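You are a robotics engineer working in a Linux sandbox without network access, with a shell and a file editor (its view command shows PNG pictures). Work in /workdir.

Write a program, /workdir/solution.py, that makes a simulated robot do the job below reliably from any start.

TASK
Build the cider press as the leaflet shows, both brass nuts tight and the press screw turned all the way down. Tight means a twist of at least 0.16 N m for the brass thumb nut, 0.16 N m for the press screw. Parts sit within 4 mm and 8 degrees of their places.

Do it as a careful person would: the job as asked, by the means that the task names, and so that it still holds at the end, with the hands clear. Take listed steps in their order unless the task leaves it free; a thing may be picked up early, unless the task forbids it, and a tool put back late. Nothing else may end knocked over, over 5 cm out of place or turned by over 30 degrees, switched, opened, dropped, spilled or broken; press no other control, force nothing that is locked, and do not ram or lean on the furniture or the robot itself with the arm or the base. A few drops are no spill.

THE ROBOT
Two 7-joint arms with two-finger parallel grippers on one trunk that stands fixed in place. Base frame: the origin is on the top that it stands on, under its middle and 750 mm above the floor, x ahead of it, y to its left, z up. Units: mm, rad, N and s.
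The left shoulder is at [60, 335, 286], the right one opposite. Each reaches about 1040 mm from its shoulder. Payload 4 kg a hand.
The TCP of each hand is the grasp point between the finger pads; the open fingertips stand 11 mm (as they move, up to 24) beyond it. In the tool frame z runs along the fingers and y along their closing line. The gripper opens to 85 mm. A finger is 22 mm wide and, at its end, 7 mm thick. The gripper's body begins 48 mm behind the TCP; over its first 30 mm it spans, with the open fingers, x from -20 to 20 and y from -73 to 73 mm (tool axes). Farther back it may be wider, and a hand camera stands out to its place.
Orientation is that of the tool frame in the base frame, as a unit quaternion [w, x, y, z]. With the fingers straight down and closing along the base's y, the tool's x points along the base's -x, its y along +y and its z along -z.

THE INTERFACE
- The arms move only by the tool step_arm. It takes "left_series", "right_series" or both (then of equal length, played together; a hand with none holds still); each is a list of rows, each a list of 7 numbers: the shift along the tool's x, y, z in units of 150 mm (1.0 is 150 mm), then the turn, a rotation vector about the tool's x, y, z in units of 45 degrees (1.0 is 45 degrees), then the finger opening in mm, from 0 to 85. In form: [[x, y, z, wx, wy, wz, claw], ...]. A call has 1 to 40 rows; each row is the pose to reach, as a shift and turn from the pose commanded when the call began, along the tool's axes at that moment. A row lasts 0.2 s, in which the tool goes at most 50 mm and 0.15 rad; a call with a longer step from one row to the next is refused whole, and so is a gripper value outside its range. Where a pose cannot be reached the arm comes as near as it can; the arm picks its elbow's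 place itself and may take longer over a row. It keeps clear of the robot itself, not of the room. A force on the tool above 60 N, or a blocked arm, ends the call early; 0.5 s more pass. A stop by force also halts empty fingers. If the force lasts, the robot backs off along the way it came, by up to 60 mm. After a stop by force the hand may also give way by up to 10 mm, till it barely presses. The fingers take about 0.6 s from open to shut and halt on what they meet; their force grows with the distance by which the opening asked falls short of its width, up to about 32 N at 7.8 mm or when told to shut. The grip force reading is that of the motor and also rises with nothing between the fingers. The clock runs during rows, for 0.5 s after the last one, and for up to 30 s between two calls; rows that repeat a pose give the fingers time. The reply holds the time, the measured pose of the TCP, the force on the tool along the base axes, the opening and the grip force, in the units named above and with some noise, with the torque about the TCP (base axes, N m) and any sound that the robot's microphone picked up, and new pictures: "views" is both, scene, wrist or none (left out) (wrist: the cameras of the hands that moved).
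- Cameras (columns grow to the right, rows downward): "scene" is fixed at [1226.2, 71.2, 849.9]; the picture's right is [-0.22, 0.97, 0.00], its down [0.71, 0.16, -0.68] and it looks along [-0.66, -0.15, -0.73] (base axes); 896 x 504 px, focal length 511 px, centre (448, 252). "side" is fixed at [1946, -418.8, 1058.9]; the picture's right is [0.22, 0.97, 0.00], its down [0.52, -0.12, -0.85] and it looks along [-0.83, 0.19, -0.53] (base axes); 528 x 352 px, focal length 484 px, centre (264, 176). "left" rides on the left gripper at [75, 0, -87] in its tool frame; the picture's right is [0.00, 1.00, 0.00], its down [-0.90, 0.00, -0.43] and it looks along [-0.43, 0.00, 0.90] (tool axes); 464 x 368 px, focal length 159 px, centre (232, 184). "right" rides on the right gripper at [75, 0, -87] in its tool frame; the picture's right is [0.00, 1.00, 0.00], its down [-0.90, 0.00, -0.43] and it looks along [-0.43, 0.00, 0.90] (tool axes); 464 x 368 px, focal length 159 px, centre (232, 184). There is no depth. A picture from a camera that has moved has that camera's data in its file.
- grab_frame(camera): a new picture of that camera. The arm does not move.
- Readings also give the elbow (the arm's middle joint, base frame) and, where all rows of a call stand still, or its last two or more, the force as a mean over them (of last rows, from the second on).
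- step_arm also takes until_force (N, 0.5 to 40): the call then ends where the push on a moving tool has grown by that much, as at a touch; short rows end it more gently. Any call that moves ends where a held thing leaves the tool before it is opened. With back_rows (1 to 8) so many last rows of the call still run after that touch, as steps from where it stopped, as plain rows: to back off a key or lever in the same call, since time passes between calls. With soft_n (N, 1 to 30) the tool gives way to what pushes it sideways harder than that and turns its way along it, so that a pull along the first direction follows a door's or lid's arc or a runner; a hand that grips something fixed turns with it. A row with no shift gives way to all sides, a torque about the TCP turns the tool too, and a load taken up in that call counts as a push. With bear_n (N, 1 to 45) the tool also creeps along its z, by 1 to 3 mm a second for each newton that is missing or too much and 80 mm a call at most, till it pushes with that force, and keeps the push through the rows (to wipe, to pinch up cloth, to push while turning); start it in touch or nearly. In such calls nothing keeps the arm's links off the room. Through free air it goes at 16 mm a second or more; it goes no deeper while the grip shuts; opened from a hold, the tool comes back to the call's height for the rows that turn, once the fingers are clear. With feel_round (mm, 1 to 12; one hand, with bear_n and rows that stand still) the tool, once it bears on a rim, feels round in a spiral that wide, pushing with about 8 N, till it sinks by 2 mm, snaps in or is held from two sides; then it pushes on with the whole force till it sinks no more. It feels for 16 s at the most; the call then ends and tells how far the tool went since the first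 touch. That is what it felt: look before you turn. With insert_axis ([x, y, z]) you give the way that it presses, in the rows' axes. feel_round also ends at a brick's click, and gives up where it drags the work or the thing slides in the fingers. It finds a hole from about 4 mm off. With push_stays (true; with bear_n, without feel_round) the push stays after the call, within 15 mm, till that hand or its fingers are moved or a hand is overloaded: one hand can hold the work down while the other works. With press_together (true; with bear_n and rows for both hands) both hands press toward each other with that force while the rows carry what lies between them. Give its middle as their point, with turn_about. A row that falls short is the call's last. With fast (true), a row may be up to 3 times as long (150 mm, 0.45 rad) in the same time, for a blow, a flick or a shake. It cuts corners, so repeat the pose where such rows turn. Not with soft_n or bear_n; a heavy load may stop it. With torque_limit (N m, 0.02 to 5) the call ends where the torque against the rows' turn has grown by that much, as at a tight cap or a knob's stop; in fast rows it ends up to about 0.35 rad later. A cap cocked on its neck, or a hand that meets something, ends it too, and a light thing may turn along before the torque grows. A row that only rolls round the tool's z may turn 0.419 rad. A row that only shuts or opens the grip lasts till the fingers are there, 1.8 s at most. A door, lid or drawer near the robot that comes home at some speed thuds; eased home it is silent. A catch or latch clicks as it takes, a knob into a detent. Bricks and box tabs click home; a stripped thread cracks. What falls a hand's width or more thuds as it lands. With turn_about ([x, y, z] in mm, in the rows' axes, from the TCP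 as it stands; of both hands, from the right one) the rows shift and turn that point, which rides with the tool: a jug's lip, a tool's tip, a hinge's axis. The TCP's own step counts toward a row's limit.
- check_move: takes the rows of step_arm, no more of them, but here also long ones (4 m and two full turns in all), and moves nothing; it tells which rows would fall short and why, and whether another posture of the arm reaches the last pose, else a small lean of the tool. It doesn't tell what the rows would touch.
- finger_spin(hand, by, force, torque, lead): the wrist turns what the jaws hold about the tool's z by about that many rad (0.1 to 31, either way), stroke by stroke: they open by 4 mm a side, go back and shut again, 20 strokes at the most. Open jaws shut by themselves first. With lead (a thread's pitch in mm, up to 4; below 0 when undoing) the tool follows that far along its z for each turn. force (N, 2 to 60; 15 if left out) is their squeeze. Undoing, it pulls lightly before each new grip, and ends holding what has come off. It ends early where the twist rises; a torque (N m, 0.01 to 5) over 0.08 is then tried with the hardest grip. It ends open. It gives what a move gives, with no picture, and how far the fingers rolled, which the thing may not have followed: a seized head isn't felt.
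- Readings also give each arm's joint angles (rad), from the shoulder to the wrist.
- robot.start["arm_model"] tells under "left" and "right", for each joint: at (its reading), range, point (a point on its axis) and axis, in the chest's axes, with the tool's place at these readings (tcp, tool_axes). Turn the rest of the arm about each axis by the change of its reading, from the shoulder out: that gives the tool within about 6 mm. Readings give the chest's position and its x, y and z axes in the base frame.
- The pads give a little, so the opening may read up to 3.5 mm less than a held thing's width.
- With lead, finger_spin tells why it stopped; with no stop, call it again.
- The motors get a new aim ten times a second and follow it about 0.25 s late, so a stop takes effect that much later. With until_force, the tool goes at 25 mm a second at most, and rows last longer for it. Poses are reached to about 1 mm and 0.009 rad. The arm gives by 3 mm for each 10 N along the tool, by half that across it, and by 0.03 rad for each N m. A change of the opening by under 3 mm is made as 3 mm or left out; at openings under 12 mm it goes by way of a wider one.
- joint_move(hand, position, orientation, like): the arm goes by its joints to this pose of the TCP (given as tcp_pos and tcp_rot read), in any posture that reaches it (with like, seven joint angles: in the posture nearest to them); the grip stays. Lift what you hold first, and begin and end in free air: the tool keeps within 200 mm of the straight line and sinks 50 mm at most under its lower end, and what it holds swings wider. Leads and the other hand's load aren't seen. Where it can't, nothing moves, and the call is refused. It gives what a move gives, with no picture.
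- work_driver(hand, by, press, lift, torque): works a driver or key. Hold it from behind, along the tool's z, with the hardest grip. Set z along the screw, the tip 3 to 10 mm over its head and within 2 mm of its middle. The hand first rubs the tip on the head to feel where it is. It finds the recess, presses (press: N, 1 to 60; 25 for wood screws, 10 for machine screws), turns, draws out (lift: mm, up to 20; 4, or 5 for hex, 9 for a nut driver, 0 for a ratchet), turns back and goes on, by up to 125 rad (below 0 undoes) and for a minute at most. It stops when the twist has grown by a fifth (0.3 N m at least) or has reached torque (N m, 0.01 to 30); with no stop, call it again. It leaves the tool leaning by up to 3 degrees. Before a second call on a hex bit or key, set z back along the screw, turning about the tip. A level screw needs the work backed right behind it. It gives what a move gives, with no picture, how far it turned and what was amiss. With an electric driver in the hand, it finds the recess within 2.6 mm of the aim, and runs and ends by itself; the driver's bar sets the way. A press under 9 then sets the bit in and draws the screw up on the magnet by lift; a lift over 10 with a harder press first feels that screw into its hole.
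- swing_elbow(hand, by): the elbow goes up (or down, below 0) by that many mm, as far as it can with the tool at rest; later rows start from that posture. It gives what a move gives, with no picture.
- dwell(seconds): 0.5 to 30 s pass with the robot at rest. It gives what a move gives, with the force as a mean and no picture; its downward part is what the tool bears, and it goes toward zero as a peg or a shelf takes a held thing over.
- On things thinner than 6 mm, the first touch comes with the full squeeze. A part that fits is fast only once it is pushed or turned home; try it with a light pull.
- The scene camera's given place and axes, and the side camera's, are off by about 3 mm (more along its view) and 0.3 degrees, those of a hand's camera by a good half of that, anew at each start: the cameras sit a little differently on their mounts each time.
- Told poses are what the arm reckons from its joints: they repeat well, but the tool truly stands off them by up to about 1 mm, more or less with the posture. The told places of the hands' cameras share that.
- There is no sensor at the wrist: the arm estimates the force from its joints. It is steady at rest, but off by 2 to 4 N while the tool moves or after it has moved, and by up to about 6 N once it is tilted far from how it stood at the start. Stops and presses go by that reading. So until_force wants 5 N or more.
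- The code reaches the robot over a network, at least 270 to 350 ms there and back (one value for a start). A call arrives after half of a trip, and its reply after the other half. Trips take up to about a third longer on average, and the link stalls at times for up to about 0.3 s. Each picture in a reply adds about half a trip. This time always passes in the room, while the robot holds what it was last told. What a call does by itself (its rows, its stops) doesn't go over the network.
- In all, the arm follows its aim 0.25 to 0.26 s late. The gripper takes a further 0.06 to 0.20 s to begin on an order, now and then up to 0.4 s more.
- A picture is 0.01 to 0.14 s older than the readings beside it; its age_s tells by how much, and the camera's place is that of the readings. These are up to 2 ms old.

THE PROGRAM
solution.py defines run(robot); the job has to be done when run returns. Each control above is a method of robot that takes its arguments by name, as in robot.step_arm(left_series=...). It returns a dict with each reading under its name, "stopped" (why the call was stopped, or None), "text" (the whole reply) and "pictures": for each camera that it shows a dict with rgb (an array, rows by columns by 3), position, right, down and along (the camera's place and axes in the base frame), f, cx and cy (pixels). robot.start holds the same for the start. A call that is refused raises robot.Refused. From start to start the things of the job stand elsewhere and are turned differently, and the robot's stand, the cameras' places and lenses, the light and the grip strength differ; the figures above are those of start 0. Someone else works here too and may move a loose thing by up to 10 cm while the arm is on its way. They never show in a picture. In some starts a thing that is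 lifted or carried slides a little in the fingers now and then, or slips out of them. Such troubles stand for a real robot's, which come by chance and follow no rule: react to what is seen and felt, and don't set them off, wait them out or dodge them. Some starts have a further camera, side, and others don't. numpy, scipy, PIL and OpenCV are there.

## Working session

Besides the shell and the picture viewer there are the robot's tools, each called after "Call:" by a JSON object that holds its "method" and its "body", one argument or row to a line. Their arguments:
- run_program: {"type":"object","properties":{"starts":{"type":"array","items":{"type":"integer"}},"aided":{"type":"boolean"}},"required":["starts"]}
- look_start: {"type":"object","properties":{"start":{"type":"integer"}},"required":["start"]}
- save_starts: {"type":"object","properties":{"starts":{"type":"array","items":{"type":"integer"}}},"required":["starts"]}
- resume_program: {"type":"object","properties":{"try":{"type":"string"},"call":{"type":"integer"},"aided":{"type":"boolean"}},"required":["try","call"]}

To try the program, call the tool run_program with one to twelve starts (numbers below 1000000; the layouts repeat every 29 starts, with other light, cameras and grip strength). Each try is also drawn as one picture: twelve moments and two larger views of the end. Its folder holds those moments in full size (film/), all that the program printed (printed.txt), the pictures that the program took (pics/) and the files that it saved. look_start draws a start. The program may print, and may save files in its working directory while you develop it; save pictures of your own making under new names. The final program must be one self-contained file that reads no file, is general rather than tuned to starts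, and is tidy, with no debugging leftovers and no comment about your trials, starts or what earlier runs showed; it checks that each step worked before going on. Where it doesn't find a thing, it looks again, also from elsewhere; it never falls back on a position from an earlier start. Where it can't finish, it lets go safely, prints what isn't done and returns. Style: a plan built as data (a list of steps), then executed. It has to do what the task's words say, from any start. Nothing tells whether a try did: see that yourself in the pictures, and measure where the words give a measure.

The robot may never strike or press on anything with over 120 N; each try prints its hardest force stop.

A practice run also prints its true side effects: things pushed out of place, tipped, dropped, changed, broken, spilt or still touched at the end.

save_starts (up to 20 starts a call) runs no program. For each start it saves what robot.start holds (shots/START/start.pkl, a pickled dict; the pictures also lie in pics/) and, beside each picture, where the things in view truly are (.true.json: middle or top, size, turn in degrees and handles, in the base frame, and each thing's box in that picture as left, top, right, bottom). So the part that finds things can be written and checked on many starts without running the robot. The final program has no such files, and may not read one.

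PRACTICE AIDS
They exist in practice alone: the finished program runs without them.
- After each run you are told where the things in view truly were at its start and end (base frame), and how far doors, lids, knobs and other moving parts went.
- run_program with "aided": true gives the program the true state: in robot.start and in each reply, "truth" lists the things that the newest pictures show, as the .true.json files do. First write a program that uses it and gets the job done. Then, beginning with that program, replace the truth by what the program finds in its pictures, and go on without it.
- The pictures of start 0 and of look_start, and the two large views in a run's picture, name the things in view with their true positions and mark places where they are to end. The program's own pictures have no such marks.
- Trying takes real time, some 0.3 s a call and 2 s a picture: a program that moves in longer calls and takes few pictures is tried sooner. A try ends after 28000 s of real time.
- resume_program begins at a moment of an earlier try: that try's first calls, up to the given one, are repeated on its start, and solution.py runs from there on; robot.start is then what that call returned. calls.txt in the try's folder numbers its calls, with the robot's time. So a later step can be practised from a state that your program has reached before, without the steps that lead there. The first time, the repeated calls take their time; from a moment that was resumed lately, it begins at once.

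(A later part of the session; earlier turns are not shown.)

View /workdir/runs/021_start0/film.png

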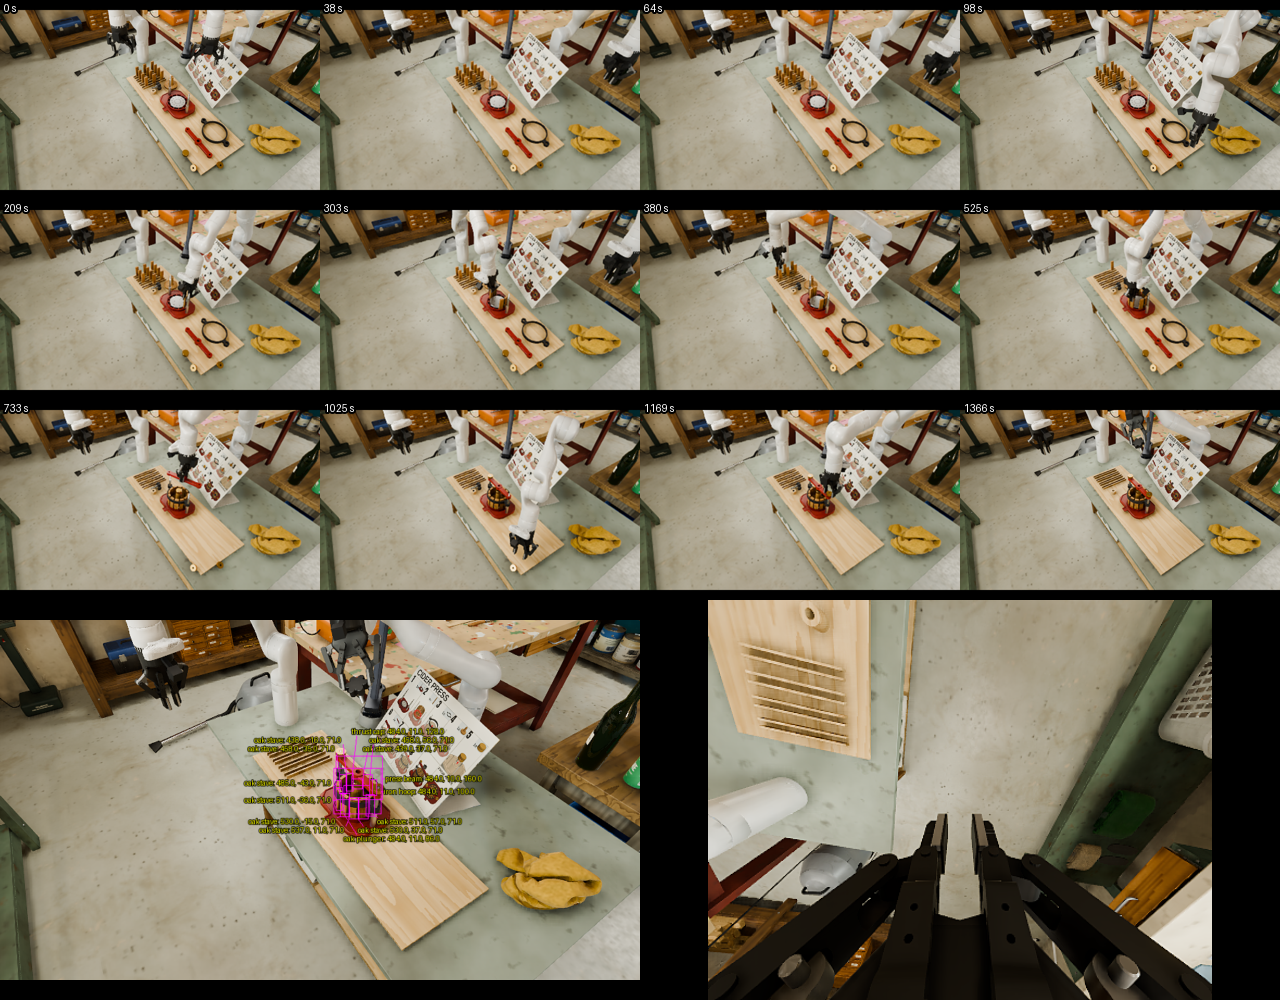

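```bash
cd /workdir && wc -l src/*.py && cat src/10_geometry.py src/20_kit.py
```

```text
  206 src/10_geometry.py
  121 src/20_kit.py
  242 src/30_vision.py
  164 src/40_arm.py
   75 src/50_bench.py
  192 src/60_find.py
   94 src/65_grasp.py
  159 src/70_work.py
  257 src/80_build.py
   29 src/dev_common.py
   22 src/dev_survey.py
   81 src/dev_trace.py
 1642 total
import contextlib
import copy
import functools
import itertools
from collections import namedtuple

import cv2
import numpy as np
from scipy import ndimage, optimize
from scipy.spatial.transform import Rotation


class Trouble(Exception):
    """A step did not work out."""


class NoOutlook(Trouble):
    """No hand camera can be brought to see a place."""


# ---------------------------------------------------------------- geometry
# Poses are 4 x 4 matrices; lengths are in mm, angles in rad.

X, Y, Z = np.eye(3)
DEG = np.pi / 180


def frame(axes=None, origin=(0, 0, 0)):
    pose = np.eye(4)
    if axes is not None:
        pose[:3, :3] = axes
    pose[:3, 3] = origin
    return pose


def shift(*offset):
    return frame(None, np.ravel(offset))


def turn(vector):
    return frame(Rotation.from_rotvec(vector).as_matrix())


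def spot(point, yaw=0.0):
    return shift(point) @ turn(Z * yaw)


def twist(values):
    """The pose of a shift and a rotation vector, given as six numbers."""
    return shift(values[:3]) @ turn(values[3:])


def untwist(pose):
    return np.r_[pose[:3, 3], Rotation.from_matrix(pose[:3, :3]).as_rotvec()]


def inverse(pose):
    return frame(pose[:3, :3].T, -pose[:3, :3].T @ pose[:3, 3])


def carry(pose, points):
    return np.asarray(points, float) @ pose[:3, :3].T + pose[:3, 3]


def carry_each(poses, points):
    """The points as each of the poses carries them."""
    return points @ np.swapaxes(poses[..., :3, :3], -1, -2) + poses[..., None, :3, 3]


def unit(vectors):
    return vectors / (np.linalg.norm(vectors, axis=-1, keepdims=True) + 1e-12)


def angle_between(a, b):
    return np.arccos(np.clip((unit(a) * unit(b)).sum(-1), -1, 1))


def swing(a, b):
    """The shortest turn that takes direction a to direction b."""
    return turn(unit(np.cross(a, b)) * angle_between(a, b))


def heading(vector):
    return np.arctan2(vector[1], vector[0])


def all_round(count):
    return np.arange(count) * 2 * np.pi / count


def circle(radius, angles, z=0.0):
    angles = np.asarray(angles, float)
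    return np.stack([radius * np.cos(angles), radius * np.sin(angles), np.full_like(angles, z)], -1)


def pointing_down(yaw):
    """Fingers straight down, the camera's side of the hand toward yaw."""
    return turn(Z * yaw) @ turn(X * np.pi)


def spaced(low, high, step):
    """The middles of even pieces of about this size."""
    count = max(1, int(round((high - low) / step)))
    return low + (np.arange(count) + 0.5) * (high - low) / count


def slab_span(start, way, low, high):
    """Where rays enter and leave the layer between two values of a coordinate."""
    way = np.where(np.abs(way) < 1e-9, 1e-9, way)
    a, b = (low - start) / way, (high - start) / way
    return np.minimum(a, b), np.maximum(a, b)


class Block:
    """A box along the axes of its owner."""

    def __init__(self, x, y, z):
        self.low, self.high = np.sort(np.array([x, y, z], float)).T
        self.middle, self.half = (self.low + self.high) / 2, (self.high - self.low) / 2

    def within(self, other, gap):
        return np.all(np.abs(self.middle - other.middle) < self.half + other.half + gap)

    def distance(self, points):
        out = np.abs(points - self.middle) - self.half
        return np.linalg.norm(np.maximum(out, 0), axis=-1) + np.minimum(out.max(-1), 0)

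    def hides(self, points, eye, margin):
        enter, leave = slab_span(points, eye - points, self.low - margin, self.high + margin)
        return np.maximum(enter.max(1), 0) < np.minimum(leave.min(1), 1)

    def edges(self, eye, step):
        """Points on the edges, and the edges' directions there."""
        for axis in range(3):
            run = spaced(self.low[axis], self.high[axis], step)
            for corner in itertools.product((-1, 1), repeat=2):
                points = np.tile(self.middle + np.insert(corner, axis, 0) * self.half, (len(run), 1))
                points[:, axis] = run
                yield points, np.tile(np.eye(3)[axis], (len(run), 1))

    def skin(self, step):
        ticks = [np.linspace(a, b, int((b - a) / step) + 2) for a, b in zip(self.low, self.high)]
        points = np.stack(np.meshgrid(*ticks), -1).reshape(-1, 3)
        return points[self.distance(points) > -1e-6]


class Round(Block):
    """A cylinder along the z axis of its owner, bored through if bore is given."""

    def __init__(self, radius, z, at=(0, 0), bore=0.0):
        super().__init__((at[0] - radius, at[0] + radius), (at[1] - radius, at[1] + radius), z)
        self.radius, self.bore, self.z = radius, bore, z
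        self.foot = np.array([at[0], at[1], 0.0])

    def distance(self, points):
        local = points - self.foot
        out = np.hypot(local[..., 0], local[..., 1])
        side = np.maximum(out - self.radius, self.bore - out) if self.bore else out - self.radius
        end = np.maximum(self.z[0] - local[..., 2], local[..., 2] - self.z[1])
        return np.hypot(np.maximum(side, 0), np.maximum(end, 0)) + np.minimum(np.maximum(side, end), 0)

    def hides(self, points, eye, margin):
        start, way = points - self.foot, eye - points
        square = (way[:, :2] ** 2).sum(1) + 1e-9
        nearest = -(start[:, :2] * way[:, :2]).sum(1) / square
        miss = (start[:, :2] ** 2).sum(1) - nearest ** 2 * square
        outer, inner = (np.sqrt(np.maximum(r ** 2 - miss, 0) / square)
                        for r in (self.radius + margin, max(self.bore - margin, 0) if self.bore else 0))
        enter, leave = slab_span(start[:, 2], way[:, 2], self.z[0] - margin, self.z[1] + margin)
        enter = np.maximum(np.maximum(enter, nearest - outer), 0)
        leave = np.minimum(np.minimum(leave, nearest + outer), 1)
        return (enter < leave) & ((enter < nearest - inner) | (leave > nearest + inner))

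    def edges(self, eye, step):
        """Points on the rims and on the two outlines seen from the eye, and the directions there."""
        for radius, z in itertools.product(filter(None, (self.radius, self.bore)), self.z):
            angles = spaced(0, 2 * np.pi, min(step / radius, 0.5))
            yield self.foot + circle(radius, angles, z), circle(1, angles + np.pi / 2)
        toward = eye - self.foot
        if np.hypot(*toward[:2]) > self.radius:
            run = spaced(*self.z, step)[:, None] * Z
            for side in (-1, 1):
                angle = heading(toward) + side * np.arccos(self.radius / np.hypot(*toward[:2]))
                yield self.foot + circle(self.radius, angle) + run, np.tile(Z, (len(run), 1))

    def skin(self, step):
        heights = np.linspace(*self.z, int((self.z[1] - self.z[0]) / step) + 2)
        rings = [(self.radius, z) for z in heights]
        rings += itertools.product(spaced(self.bore, self.radius, step), self.z)
        return self.foot + np.concatenate([circle(r, spaced(0, 2 * np.pi, min(step / r, 1)), z) for r, z in rings])


def distance_to(solids, points):
    return np.min([solid.distance(points) for solid in solids], 0)


def hidden_by(solids, points, eye, margin):
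    return np.any([solid.hides(points, eye, margin) for solid in solids], 0)


def bounds_of(solids):
    return Block(*zip(np.min([solid.low for solid in solids], 0), np.max([solid.high for solid in solids], 0)))


def skin_of(solids, step):
    return np.concatenate([solid.skin(step) for solid in solids])


# ---------------------------------------------------------------- the hand

CAMERA_PLACE = np.array([75.0, 0.0, -87.0])
PAD_THICKNESS = 13.5
WRIST_SOLIDS = [Round(40, (-150, -92)), Round(46, (-330, -150)), Block((-58, -30), (-19, 19), (-119, -82)),
                Block((38, 101), (-21, 21), (-122, -79)), Block((35, 72), (-46, 46), (-180, -148))]


def fingertip(width):
    """How far the fingertips stand beyond the TCP at this opening."""
    return np.sqrt(57.15 ** 2 - (width / 2 - 6) ** 2) - 33.0


def finger_solids(width):
    gap, tip, span = width / 2, fingertip(width), 65 + 8 * width / 85
    solids = [Block((-19.5, 19.5), (-span, span), (-95, -46))]
    for side in (-1, 1):
        solids += [Block((-11, 11), (side * gap, side * (gap + PAD_THICKNESS)), (tip - 38, tip)),
                   Block((-14.5, 14.5), (side * gap, side * (gap + 31)), (tip - 52, tip - 36)),
                   Block((-19.5, 19.5), (side * 0.8 * gap, side * min(span, gap + 42)), (-47, tip - 50))]
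    return solids


@functools.lru_cache
def hand_skin(width):
    """Points on the hand, each with the room to keep round it as a fourth number."""
    wrist, fingers = skin_of(WRIST_SOLIDS, 13), skin_of(finger_solids(width), 5.5)
    return np.r_[np.insert(wrist, 3, 5.0, 1), np.insert(fingers, 3, 0.0, 1)]


# ---------------------------------------------------------------- the kit
# The press's frame lies on the table under the middle of the sieve plate, with x through
# the two posts and the spout toward -y. A loose part's frame lies in the middle of its foot.

BOARD_TOP, SIEVE_TOP, HOOP_SEAT, BEAM_SEAT, POST_TOP = 9.0, 42.0, 92.0, 151.0, 181.0
SLOT_ANGLES = all_round(12) + 15 * DEG
SLOT_RADIUS, SLOT_FLOOR = 53.0, 27.0
SIEVE_HOLES = np.concatenate([circle(radius, SLOT_ANGLES, SIEVE_TOP) for radius in (18, 34)])
POST_PLACES = ((-86.0, 0.0), (86.0, 0.0))
STAND_PLACE = (-165.0, -70.0)
RACK_COLUMNS = (-239, -281, -323, -365)
RACK_PLACES = [shift(x, y, BOARD_TOP) for x in RACK_COLUMNS for y in (-80, -20, 40)]

BOARD = Block((-400, 400), (-156, 134), (0, BOARD_TOP))
TRAY = [Block((-110, 110), (-42, 42), (9, 29)), Block((-76, 76), (-76, 76), (9, 29)),
        Block((-14, 14), (-100, -76), (9, 29)), Round(67, (9, SIEVE_TOP))]
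TRAY += [Round(36, (9, 29), at) for at in itertools.product((-74, 74), (-41, 41))]
POSTS = [Round(radius, z, at) for at in POST_PLACES
         for radius, z in ((8, (22, HOOP_SEAT)), (6, (HOOP_SEAT, BEAM_SEAT)), (4, (BEAM_SEAT, POST_TOP)))]
STAND = [Round(15.5, (9, 36), STAND_PLACE, bore=6.75)]
RAILS = [Block((x + 5.5 * side, x + 11 * side), (-110, 70), (9, 30)) for x in RACK_COLUMNS for side in (-1, 1)]

# The fingers come down the z axis of a hold's pose and shut along its y. They touch on a line of half length
# span, and their tips go past its middle by depth. Cost tells how much worse than the best hold it is.
Hold = namedtuple("Hold", "pose span depth width cost")


class Kind:
    """A sort of thing. Core is the height of its bulk. Twins are the turns that leave it the same, fits those in
    which its seat takes it. Lies are the tilts, each with a spin about its own axis (degrees), that it may rest in."""

    def __init__(self, name, colour, solids, core=0.0, twins=(np.eye(4),), holds=(), lies=(), fits=None):
        self.name, self.colour, self.solids, self.holds = name, colour, solids, holds
        self.core, self.twins, self.fits = core * Z, np.array(twins), np.array(fits or twins)
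        self.bounds = bounds_of(solids)
        self.size = np.linalg.norm(self.bounds.half)
        self.skin = skin_of(solids, 6)
        self.attitudes = [attitude for tilt, spin in lies for attitude in self.lying(tilt * DEG, spin * DEG)]

    def lying(self, tilt, spin):
        """Its poses on the ground at this tilt and spin, facing all ways, with the core over the origin."""
        pose = turn(Y * tilt) @ turn(Z * spin) @ shift(-self.core)
        pose = shift(0, 0, -carry(pose, self.skin)[:, 2].min()) @ pose
        reach = np.linalg.norm(carry(pose, self.skin)[:, :2], axis=1).max()
        poses = []
        for yaw in all_round(12 * int(np.ceil(reach / 22))):
            turned = turn(Z * yaw) @ pose
            if all(np.abs(turned @ self.twins - other).max((1, 2)).min() > 0.01 for other in poses):
                poses.append(turned)
        return poses


def spun(count, flip_height=None):
    """Even turns about z; with flip_height, the same again upside down."""
    flips = [np.eye(4)] + ([shift(0, 0, flip_height) @ turn(X * np.pi)] if flip_height else [])
    return [flip @ turn(Z * angle) for flip in flips for angle in all_round(count)]


DISC_LIES = [(tilt, 0) for tilt in (0, 15, 30, 45, 60, 90, 180)]
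STAVE = Kind("stave", "warm", [Block((-5, 5), (-11, 11), (0, 88))], 44, spun(2, 88),
             [Hold(spot(78 * Z, 90 * DEG), 9, 12, 10, 0), Hold(spot(79 * Z), 8, 9, 22, 0.3)],
             [(0, 0), (90, 0), (90, 90)])
HOOP = Kind("hoop", "dark",
            [Round(66, (0, 16), bore=61)] + [Round(13.25, (0, 16), at, bore=6.45) for at in POST_PLACES]
            + [Block((63 * side, 76 * side), (-7.75, 7.75), (0, 16)) for side in (-1, 1)], 8, spun(2, 16),
            [Hold(spot(circle(63.5, angle, 8), angle + side * 90 * DEG), 7, 5, 6, abs(angle - 90 * DEG) / 3)
             for angle in np.arange(45, 136, 15) * DEG for side in (-1, 1)], [(0, 0)])
PLUNGER = Kind("plunger", "warm", [Round(45, (0, 12.5)), Round(15, (12.5, 78)), Round(6.5, (78, 88))], 12, spun(24),
               [Hold(spot(68 * Z), 9, 11, 30, 0)], [(0, 0), (10, 0), (115, 0)])
CAP = Kind("cap", "warm", [Round(16, (0, 16))], 8, spun(24), [Hold(spot(8 * Z), 7, 5.5, 32, 0)], DISC_LIES[:-1])
BEAM = Kind("beam", "red",
            [Round(17, (0, 18), bore=7.75)] + [Round(12.75, (0, 14), at, bore=4.25) for at in POST_PLACES]
            + [Block((12 * side, 80 * side), (-10.75, 10.75), (0, 14)) for side in (-1, 1)], 9, spun(2),
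            [Hold(spot(9 * Z), 8, 6.5, 34, 0)] + [Hold(spot((31, 0, 7), yaw), 6, 4.5, 21.5, 0.5) for yaw in (0, np.pi)],
            [(0, 0)])
NUT = Kind("nut", "warm", [Round(15, (4.5, 15.5), bore=4), Round(8, (0, 4.5), bore=4)], 10, spun(24),
           [Hold(spot(10 * Z), 5, 6.5, 28.5, 0)], DISC_LIES)
SCREW = Kind("screw", "dark",
             [Round(21, (46, 64))] + [Round(8, (46, 64), at[:2]) for at in circle(19, all_round(6))]
             + [Round(9.5, (32, 46)), Round(5, (0, 32))], 53, spun(6),
             [Hold(spot(55 * Z), 8, 9, 49, 0), Hold(spot(55 * Z, 90 * DEG), 8, 9, 54.5, 0.1)]
             + [Hold(shift(0, 19, 55) @ turn(-X * 90 * DEG) @ turn(Z * yaw), 4, 5, 18, 0.7) for yaw in (0, np.pi)],
             [(0, 0), (68, 30), (90, 30), (110, 30), (180, 0)], spun(24))

BASE = Kind("base", "red", TRAY + POSTS)
RACK = Kind("rack", None, RAILS + STAND)
LEAFLET_LEAN = turn(-X * 29.5 * DEG)
LEAFLET = Kind("leaflet", "pale", [Block((-210, 210), (0, 2), (0, 302))])
BACKDROP = Kind("backdrop", None, [Block((-450, 450), (0, 60), (0, 302))])
```

```bash
cd /workdir && cat src/00*.py src/30_vision.py src/40_arm.py
```

```text
# ---------------------------------------------------------------- seeing

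def ramp(values, low, high):
    return np.clip((values - low) / (high - low), 0, 1)


def in_sight(points, eye, screens):
    """Which of the points none of these things hides from the eye."""
    free = np.ones(len(points), bool)
    for screen in screens:
        into = inverse(screen.pose)
        local, local_eye = carry(into, points), carry(into, eye)
        behind = free & screen.kind.bounds.hides(local, local_eye, 0.5)
        if behind.any():
            free[behind] = ~hidden_by(screen.kind.solids, local[behind], local_eye, 0.5)
    return free


class View:
    """A picture with its camera. Hand is the pose and opening of the gripper that it rides on."""

    def __init__(self, picture, mount=np.eye(4), hand=None):
        axes = np.array([picture[name] for name in ("right", "down", "along")]).T
        self.told = frame(Rotation.from_matrix(axes).as_matrix(), picture["position"])
        self.pose = self.told @ mount
        self.focal, self.middle = picture["f"], np.array([picture["cx"], picture["cy"]]) - 0.5
        self.rgb = np.asarray(picture["rgb"], np.uint8)
        self.hand = hand
        self.layers = {}

    @property
    def eye(self):
        return self.pose[:3, 3]

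    def project(self, points, pose=None):
        local = carry(inverse(self.pose if pose is None else pose), points)
        return self.middle + self.focal * local[..., :2] / np.maximum(local[..., 2:], 1)

    def mm_per_pixel(self, point):
        return max((point - self.eye) @ self.pose[:3, 2], 20) / self.focal

    def coarser(self, point, mm_per_pixel):
        """The same view with pixels at least this large at the point."""
        shrink = min(1.0, self.mm_per_pixel(point) / mm_per_pixel)
        small = copy.copy(self)
        small.rgb = cv2.resize(self.rgb, None, fx=shrink, fy=shrink, interpolation=cv2.INTER_AREA)
        small.focal, small.middle, small.layers = self.focal * shrink, (self.middle + 0.5) * shrink - 0.5, {}
        return small

    def sees(self, points, screens=()):
        """Which points are in the picture, and hidden neither by the hand nor by one of these things."""
        pixels = self.project(points)
        seen = np.all((pixels > 2) & (pixels < np.array(self.rgb.shape[1::-1]) - 3), -1)
        if self.hand:
            into = inverse(self.hand[0])
            seen[seen] = ~hidden_by(finger_solids(self.hand[1]), carry(into, points[seen]), carry(into, self.eye), 1.0)
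        seen[seen] = in_sight(points[seen], self.eye, screens)
        return seen

    def layer(self, name):
        if name not in self.layers:
            self.layers[name] = np.asarray(LAYERS[name](self), np.float32)
        return self.layers[name]

    def sample(self, name, pixels):
        flat = np.asarray(pixels, np.float32).reshape(-1, 2)
        image = self.layer(name)
        grid = np.resize(flat, (len(flat) // 1024 + 1, 1024, 2))
        values = cv2.remap(image, grid, None, cv2.INTER_LINEAR)
        return values.reshape((-1,) + image.shape[2:])[:len(flat)].reshape(pixels.shape[:-1] + image.shape[2:])


def smooth_layer(view):
    return cv2.GaussianBlur(view.rgb.astype(np.float32), (0, 0), 0.6)


def red_layer(view):
    r, g, b = cv2.split(view.layer("smooth"))
    return ramp((r - g - 1.5 * np.maximum(g - b, 0)) / (r + 30), 0.05, 0.25)


def dark_layer(view):
    r, g, b = cv2.split(view.layer("smooth"))
    return ramp(np.maximum(r, g), 115, 50) * ramp((r - b) / (r + 40), 0.35, 0.2)


def warm_layer(view):
    r, g, b = cv2.split(view.layer("smooth"))
    return ramp((r - b) / (r + 15), 0.3, 0.65) * (1 - view.layer("red"))


def pale_layer(view):
    return np.log(np.maximum(view.layer("smooth")[..., 2], 50) / 50)


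def grain_layer(view):
    """The direction of edges as a doubled angle, of unit length where they are clear."""
    across, down = (cv2.Scharr(view.layer("smooth"), -1, *order, scale=1 / 32) for order in ((1, 0), (0, 1)))
    xx, yy, xy = (across ** 2).sum(-1), (down ** 2).sum(-1), (across * down).sum(-1)
    floor = 5 + 0.03 * view.layer("smooth").max(-1)
    return np.dstack([xx - yy, 2 * xy]) / (xx + yy + floor ** 2)[..., None]


LAYERS = {"smooth": smooth_layer, "red": red_layer, "dark": dark_layer, "warm": warm_layer, "pale": pale_layer,
          "grain": grain_layer}


def find_sieve_holes(view, press, reach):
    """Which of the sieve's holes are seen, and at which pixels; they may be off by reach (mm)."""
    scale = view.mm_per_pixel(carry(press, SIEVE_TOP * Z))
    size = max(0.9, 1.2 / scale)
    spots = ndimage.gaussian_laplace(np.log(view.rgb.mean(-1) + 20), size) * size ** 2
    view.layers["spots"] = np.clip(spots, -0.05, 0.05).astype(np.float32)
    ticks = np.arange(-reach, reach + 0.1, 0.75)
    offsets = np.stack(np.meshgrid(ticks, ticks, [0.0]), -1).reshape(-1, 1, 3)
    trials = np.concatenate([carry(press, carry(turn(Z * yaw), SIEVE_HOLES) + offsets)
                             for yaw in np.arange(-reach, reach + 0.1, 1.5) * 0.7 * DEG])
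    holes = trials[view.sample("spots", view.project(trials)).sum(1).argmax()]
    seen, found = [], []
    for index in np.flatnonzero(view.sees(holes)):
        column, row = np.round(view.project(holes[index])).astype(int)
        down, across = np.unravel_index(spots[row - 1:row + 2, column - 1:column + 2].argmax(), (3, 3))
        around = spots[row + down - 2:row + down + 1, column + across - 2:column + across + 1]
        if around.shape == (3, 3) and around[1, 1] >= max(around.max(), 0.012):
            seen.append(index)
            found.append([column + across - 1 + peak_offset(*around[1]), row + down - 1 + peak_offset(*around[:, 1])])
    return np.array(seen, int), np.reshape(found, (-1, 2))


def peak_offset(before, at, after):
    return np.clip((after - before) / 2 / np.maximum(2 * at - before - after, 1e-9), -1, 1)


def fit_sieve(views, press, mount, reach, mount_play=1e-3):
    """The press's pose and the camera's error on its mount, from the sieve's holes; None if too few fit."""
    sightings = [(view, *find_sieve_holes(view, press, reach)) for view in views]
    sightings = [sighting for sighting in sightings if len(sighting[1]) >= 10]
    if len(sightings) < 0.7 * len(views):
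        return None

    def poses(values):
        return press @ shift(*values[:2], 0) @ turn(Z * values[2]), mount @ twist(values[3:])

    def misses(values):
        new_press, new_mount = poses(values)
        return np.concatenate([(view.project(carry(new_press, SIEVE_HOLES[seen]), view.told @ new_mount) - found).ravel()
                               for view, seen, found in sightings]
                              + [values[3:] / mount_play / np.repeat([4.0, 0.008], 3)])

    fit = optimize.least_squares(misses, np.zeros(9), loss="soft_l1", f_scale=0.25, x_scale="jac")
    return poses(fit.x) if np.percentile(np.abs(fit.fun), 75) < 0.45 else None


Outline = namedtuple("Outline", "points normals inward")


def outline(kind, pose, view, screens=()):
    """The edges that the view should show: points in the part's frame, their normals in the picture,
    and the side on which the part lies (0 where it lies on both)."""
    eye = carry(inverse(pose), view.eye)
    step = max(2.0, 2.2 * view.mm_per_pixel(carry(pose, kind.bounds.middle)))
    edges = [map(np.concatenate, zip(*solid.edges(eye, step))) for solid in kind.solids]
    points, ways = map(np.concatenate, zip(*edges))
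    sight = unit(eye - points)
    keep = np.sum([solid.distance(points) < 0.05 for solid in kind.solids], 0) == 1
    keep &= np.abs((sight * ways).sum(1)) < 0.97
    keep[keep] = ~hidden_by(kind.solids, points[keep], eye, -0.2)
    keep[keep] = view.sees(carry(pose, points[keep]), screens)
    points, ways, sight = points[keep], ways[keep], sight[keep]
    pixels = view.project(carry(pose, points))
    normals = unit(view.project(carry(pose, points + 0.1 * ways)) - pixels) @ np.array([[0, 1], [-1, 0]])
    aside = unit(np.cross(ways, sight))
    aside *= np.sign(((view.project(carry(pose, points + 0.1 * aside)) - pixels) * normals).sum(1))[:, None]
    beside = np.r_[points + 1.2 * aside, points - 1.2 * aside]
    covered = hidden_by(kind.solids, eye + 3 * (beside - eye), eye, 0).reshape(2, -1).astype(int)
    return Outline(points, normals, covered[0] - covered[1])


def edge_clarity(view, track, edges, colour):
    """How clearly each of the edges shows at each of the pixels in its row of the track."""
    normals, inward = edges.normals[:, None], edges.inward[:, None]
    doubled = np.stack([normals[..., 0] ** 2 - normals[..., 1] ** 2, 2 * normals[..., 0] * normals[..., 1]], -1)
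    along = np.maximum((view.sample("grain", track) * doubled).sum(-1), 0)
    inside, outside = (view.sample(colour, track + side * inward[..., None] * normals) for side in (1.5, -1.5))
    return along * np.where(inward, ramp(inside - outside, -0.6, 0.3), 0.5)


def match_edges(view, pixels, edges, colour, reach):
    """How far along each normal the best edge lies, and how clear it is."""
    steps = np.arange(-reach - 0.5, reach + 0.6, 0.5)
    track = pixels[:, None] + steps[:, None] * edges.normals[:, None]
    ahead, behind = (view.sample("smooth", track + side * edges.normals[:, None]) for side in (0.7, -0.7))
    strength = np.linalg.norm(ahead - behind, axis=-1)
    clear = edge_clarity(view, track, edges, colour)
    peak = (strength[:, 1:-1] >= strength[:, :-2]) & (strength[:, 1:-1] >= strength[:, 2:])
    merit = peak * (clear * np.sqrt(strength) * np.exp(-0.8 * (steps / reach) ** 2))[:, 1:-1]
    rows, best = np.arange(len(pixels)), merit.argmax(1) + 1
    offsets = steps[best] + 0.5 * peak_offset(*(strength[rows, best + k] for k in (-1, 0, 1)))
    return offsets, clear[rows, best] * (merit.max(1) > 0)


Fit = namedtuple("Fit", "kind pose support")


def best_of(fits):
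    return max(fits, key=lambda fit: fit.support)


def refine(kind, pose, views, play, screens=(), pivot=None, reaches=(4, 3, 2, 1.5, 1.5)):
    """Moves the part's model until its edges lie on those of the pictures. Play is how far it may be off
    along and about the axes of the pivot. Support is the share of its edges that are then borne out."""
    pivot = spot(carry(pose, kind.core), heading(pose[:3, 0])) if pivot is None else pivot
    hung, moved, support = inverse(pivot) @ pose, np.zeros(6), 0.0
    firmness = np.diag(np.r_[1 / np.square(play), 1 / 0.3 ** 2])
    for reach in reaches:
        slopes, offsets, clears = [], [], []
        for view in views:
            edges = outline(kind, pose, view, screens)
            if len(edges.points) < 6:
                continue
            points = carry(pose, edges.points)
            pixels = view.project(points)
            offset, clear = match_edges(view, pixels, edges, kind.colour, reach)
            pull = np.stack([((view.project(points + 0.01 * axis) - pixels) * edges.normals).sum(1) / 0.01
                             for axis in pivot[:3, :3].T], 1)
            slopes.append(np.c_[pull, np.cross(carry(inverse(pivot), points) - moved[:3], pull), edges.inward])
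            offsets.append(offset)
            clears.append(clear)
        if not slopes:
            return Fit(kind, pose, 0.0)
        slopes, offsets, clears = map(np.concatenate, (slopes, offsets, clears))
        step = np.zeros(7)
        for tolerance in np.geomspace(reach, 0.25 * reach, 5):
            weights = clears / (1 + ((offsets - slopes @ step) / tolerance) ** 2) ** 2
            step = np.linalg.solve(slopes.T * weights @ slopes + firmness,
                                   slopes.T * weights @ offsets - firmness @ np.r_[moved, 0])
        moved = moved + step[:6]
        pose = pivot @ twist(moved) @ hung
        support = ramp(clears, 0.05, 0.4) @ np.exp(-((offsets - slopes @ step) / 0.7) ** 2) / (len(clears) + 15)
    return Fit(kind, pose, support)


# ---------------------------------------------------------------- moving

UPPER_ARM, FOREARM, WRIST_TO_TCP, LINK_RADIUS = 421.0, 314.0, 310.0, 46.0
Posture = namedtuple("Posture", "elbow wrist length lean bend roll")
Load = namedtuple("Load", "kind pose width origin")


def roll_between(start, end):
    """The roll about the tool's axis that is left once that axis has swung into place."""
    return heading((swing(start[:3, 2], end[:3, 2]) @ start)[:3, :3].T @ end[:3, 0])


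def between(start, end, share, roll):
    """The pose at this share of the way: the tool's axis swings evenly while the tool rolls about it."""
    lean = untwist(swing(start[:3, 2], end[:3, 2]))[3:]
    attitude = turn(lean * share) @ start @ turn(Z * share * roll)
    return frame(attitude[:3, :3], start[:3, 3] + share * (end[:3, 3] - start[:3, 3]))


class Arm:
    """One arm with its hand and camera."""

    def __init__(self, robot, side):
        self.robot, self.side = robot, side
        model = robot.start["arm_model"][side]
        self.shoulder = np.add(robot.start["chest position"], model["point"][1])
        self.swivel_sense = np.sign(model["axis"][0][2])
        self.roll_sense = np.sign(np.dot(model["axis"][6], model["tool_axes"][2]))
        outward = np.sign(self.shoulder[1])
        self.home = shift(self.shoulder + (450, 150 * outward, 54)) @ pointing_down(-outward)
        self.mount = np.eye(4)
        self.load = None
        self.follow(robot.start)
        self.opening = min(self.width, 85.0)

    def follow(self, reply, wanted=None):
        """Takes in the readings and keeps track of the commanded pose (aim), from which the next rows count.
        Tells whether the wanted pose was reached."""
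        w, x, y, z = reply[self.side + "_tcp_rot"]
        self.pose = frame(Rotation.from_quat([x, y, z, w]).as_matrix(), reply[self.side + "_tcp_pos"])
        self.width = reply[self.side + "_grip_width"]
        self.elbow = np.array(reply[self.side + "_elbow"])
        self.joints = np.array(reply[self.side + "_joint angles"])
        self.reply = reply
        off = None if wanted is None else untwist(inverse(wanted) @ self.pose)
        if off is None or np.abs(off / np.repeat([7, 0.05], 3)).max() > 1:
            self.aim, self.doubt = self.pose, 1.0
            return False
        self.doubt = min(1.0, self.doubt + np.linalg.norm(wanted[:3, 3] - self.aim[:3, 3]) / 800)
        self.aim = wanted @ twist(off * self.doubt)
        self.doubt = max(0.2, self.doubt / (1 + self.doubt))
        return True

    def look(self):
        self.play([self.aim], views="wrist")
        return View(self.reply["pictures"][self.side], self.mount, (self.pose, self.width))

    def posture(self, poses):
        """How the arm stands at these poses with its elbow up: the wrist's distance from the shoulder,
        how far the upper arm leans out, and the bend and the roll of the wrist."""
        wrist = poses[..., :3, 3] - WRIST_TO_TCP * poses[..., :3, 2]
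        length = np.linalg.norm(wrist - self.shoulder, axis=-1, keepdims=True)
        out = (wrist - self.shoulder) / length
        along = np.clip((length ** 2 + UPPER_ARM ** 2 - FOREARM ** 2) / (2 * length), -UPPER_ARM, UPPER_ARM)
        elbow = self.shoulder + along * out + np.sqrt(UPPER_ARM ** 2 - along ** 2) * unit(Z - out * out[..., 2:])
        lean = angle_between(out, Z) - np.arccos(along[..., 0] / UPPER_ARM)
        x, y, z = np.einsum("...i,...ij->j...", unit(wrist - elbow), poses[..., :3, :3])
        return Posture(elbow, wrist, length[..., 0], lean, np.arccos(np.clip(z, -1, 1)), -np.arctan2(y, x))

    def ease(self, poses):
        """How well the arm reaches these poses: below 0 not at all, 1 with room to spare."""
        _, _, length, lean, bend, roll = self.posture(poses)
        return np.min([np.ones_like(length), (722 - length) / 60, (length - 260) / 40, (lean - 0.12) / 0.35,
                       (bend - 0.3) / 0.3, (1.95 - bend) / 0.2, (2.7 - np.abs(roll)) / 0.5], 0)

    def body(self, poses, opening, load=None):
        """Points on the arm, the hand and its load at these poses, each with the room to keep round it."""
        poses, skin = np.array(poses), hand_skin(round(opening))
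        if load:
            skin = np.r_[skin, np.insert(carry(load.pose, load.kind.skin), 3, 0.0, 1)]
        hand = np.c_[carry_each(poses, skin[:, :3]).reshape(-1, 3), np.tile(skin[:, 3], len(poses))]
        elbow, wrist = self.posture(poses)[:2]
        links = np.r_[np.linspace(0.7 * self.shoulder + 0.3 * elbow, elbow, 10), np.linspace(elbow, wrist, 10)]
        return np.r_[hand, np.insert(links.reshape(-1, 3), 3, LINK_RADIUS, 1)]

    def raised(self, pose, height):
        """The pose lifted to at least this height, and moved in or out as far as the arm's reach then asks."""
        if pose[2, 3] >= height:
            return pose
        pose = shift(0, 0, height - pose[2, 3]) @ pose
        inward = unit((self.shoulder - self.posture(pose).wrist) * (1, 1, 0))
        while self.posture(pose).length > 705:
            pose = shift(5 * inward) @ pose
        while self.posture(pose).lean < 0.12 and self.posture(pose).length < 700:
            pose = shift(-5 * inward) @ pose
        return pose

    def path(self, stops, stride):
        """Poses from the present aim through the stops, rolling the way that keeps the wrist off its stop."""
        poses, wound = [self.aim], self.joints[6] * self.roll_sense
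        for end in stops:
            start, end_roll = poses[-1], self.posture(end).roll
            roll = roll_between(start, end)
            roll += 2 * np.pi * round((end_roll - wound - roll) / (2 * np.pi))
            rows = max(np.linalg.norm(end[:3, 3] - start[:3, 3]) / stride,
                       np.hypot(roll, angle_between(start[:3, 2], end[:3, 2])) / 0.14, 1e-6)
            poses += [between(start, end, share, roll) for share in np.linspace(0, 1, int(np.ceil(rows)) + 1)[1:]]
            wound = end_roll
        return poses[1:]

    def play(self, poses, views="none", **options):
        """Runs through the poses, in as many calls as it takes. Tells whether something stopped the arm."""
        while poses:
            moves = [untwist(inverse(self.aim) @ pose) for pose in poses[:40]]
            count = next((k for k, move in enumerate(moves) if np.linalg.norm(move[3:]) > 2.8), len(moves))
            rows = [[*(move[:3] / 150).tolist(), *(move[3:] / (45 * DEG)).tolist(), float(self.opening)]
                    for move in moves[:count]]
            end, poses = poses[count - 1], poses[count:]
            reply = self.robot.step_arm(views=views, **{self.side + "_series": rows}, **options)
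            reached = self.follow(reply, None if reply["stopped"] else end)
            if self.load and self.width < self.load.width - 3:
                name, self.load = self.load.kind.name, None
                raise Trouble(f"the {name} slipped out of the fingers")
            if reply["stopped"]:
                return True
            if not reached:
                raise Trouble(f"the {self.side} arm fell short of its pose")
        return False

    def move(self, *stops, stride=35.0, **options):
        """Moves where nothing should be in the way."""
        if self.play(self.path(stops, stride), **options):
            raise Trouble(f"the {self.side} arm was stopped: {self.reply['stopped']}")

    def creep(self, *stops):
        """Moves slowly between things, and gives up on meeting one."""
        self.move(*stops, stride=8.0, until_force=16)

    def feel(self, stop, force=7):
        """Moves on to a light touch; tells whether there was one."""
        return self.play(self.path([stop], 3.0), until_force=force)

    def grip(self, opening):
        self.opening = opening
        self.play([self.aim])

    def lift_elbow(self):
        sag = self.posture(self.pose).elbow[2] - self.elbow[2]
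        if sag > 15:
            self.follow(self.robot.swing_elbow(hand=self.side, by=float(min(2 * sag, 200))))

    def is_tangled(self):
        """Whether the joints stand otherwise than posture takes them to."""
        return min(self.joints[1] + 0.2, self.joints[3], self.joints[5]) < 0 or abs(self.joints[2]) > 2

    def untangle(self):
        """Goes home by the joints, into the posture with the elbow up."""
        _, wrist, _, lean, bend, roll = self.posture(self.home)
        like = [self.swivel_sense * heading(wrist - self.shoulder), lean, 0, 1.3, 0, bend, self.roll_sense * roll]
        x, y, z, w = Rotation.from_matrix(self.home[:3, :3]).as_quat().tolist()
        self.follow(self.robot.joint_move(hand=self.side, position=self.home[:3, 3].tolist(),
                                          orientation=[w, x, y, z], like=[float(angle) for angle in like]))cat: 'src/00*.py': No such file or directory
```

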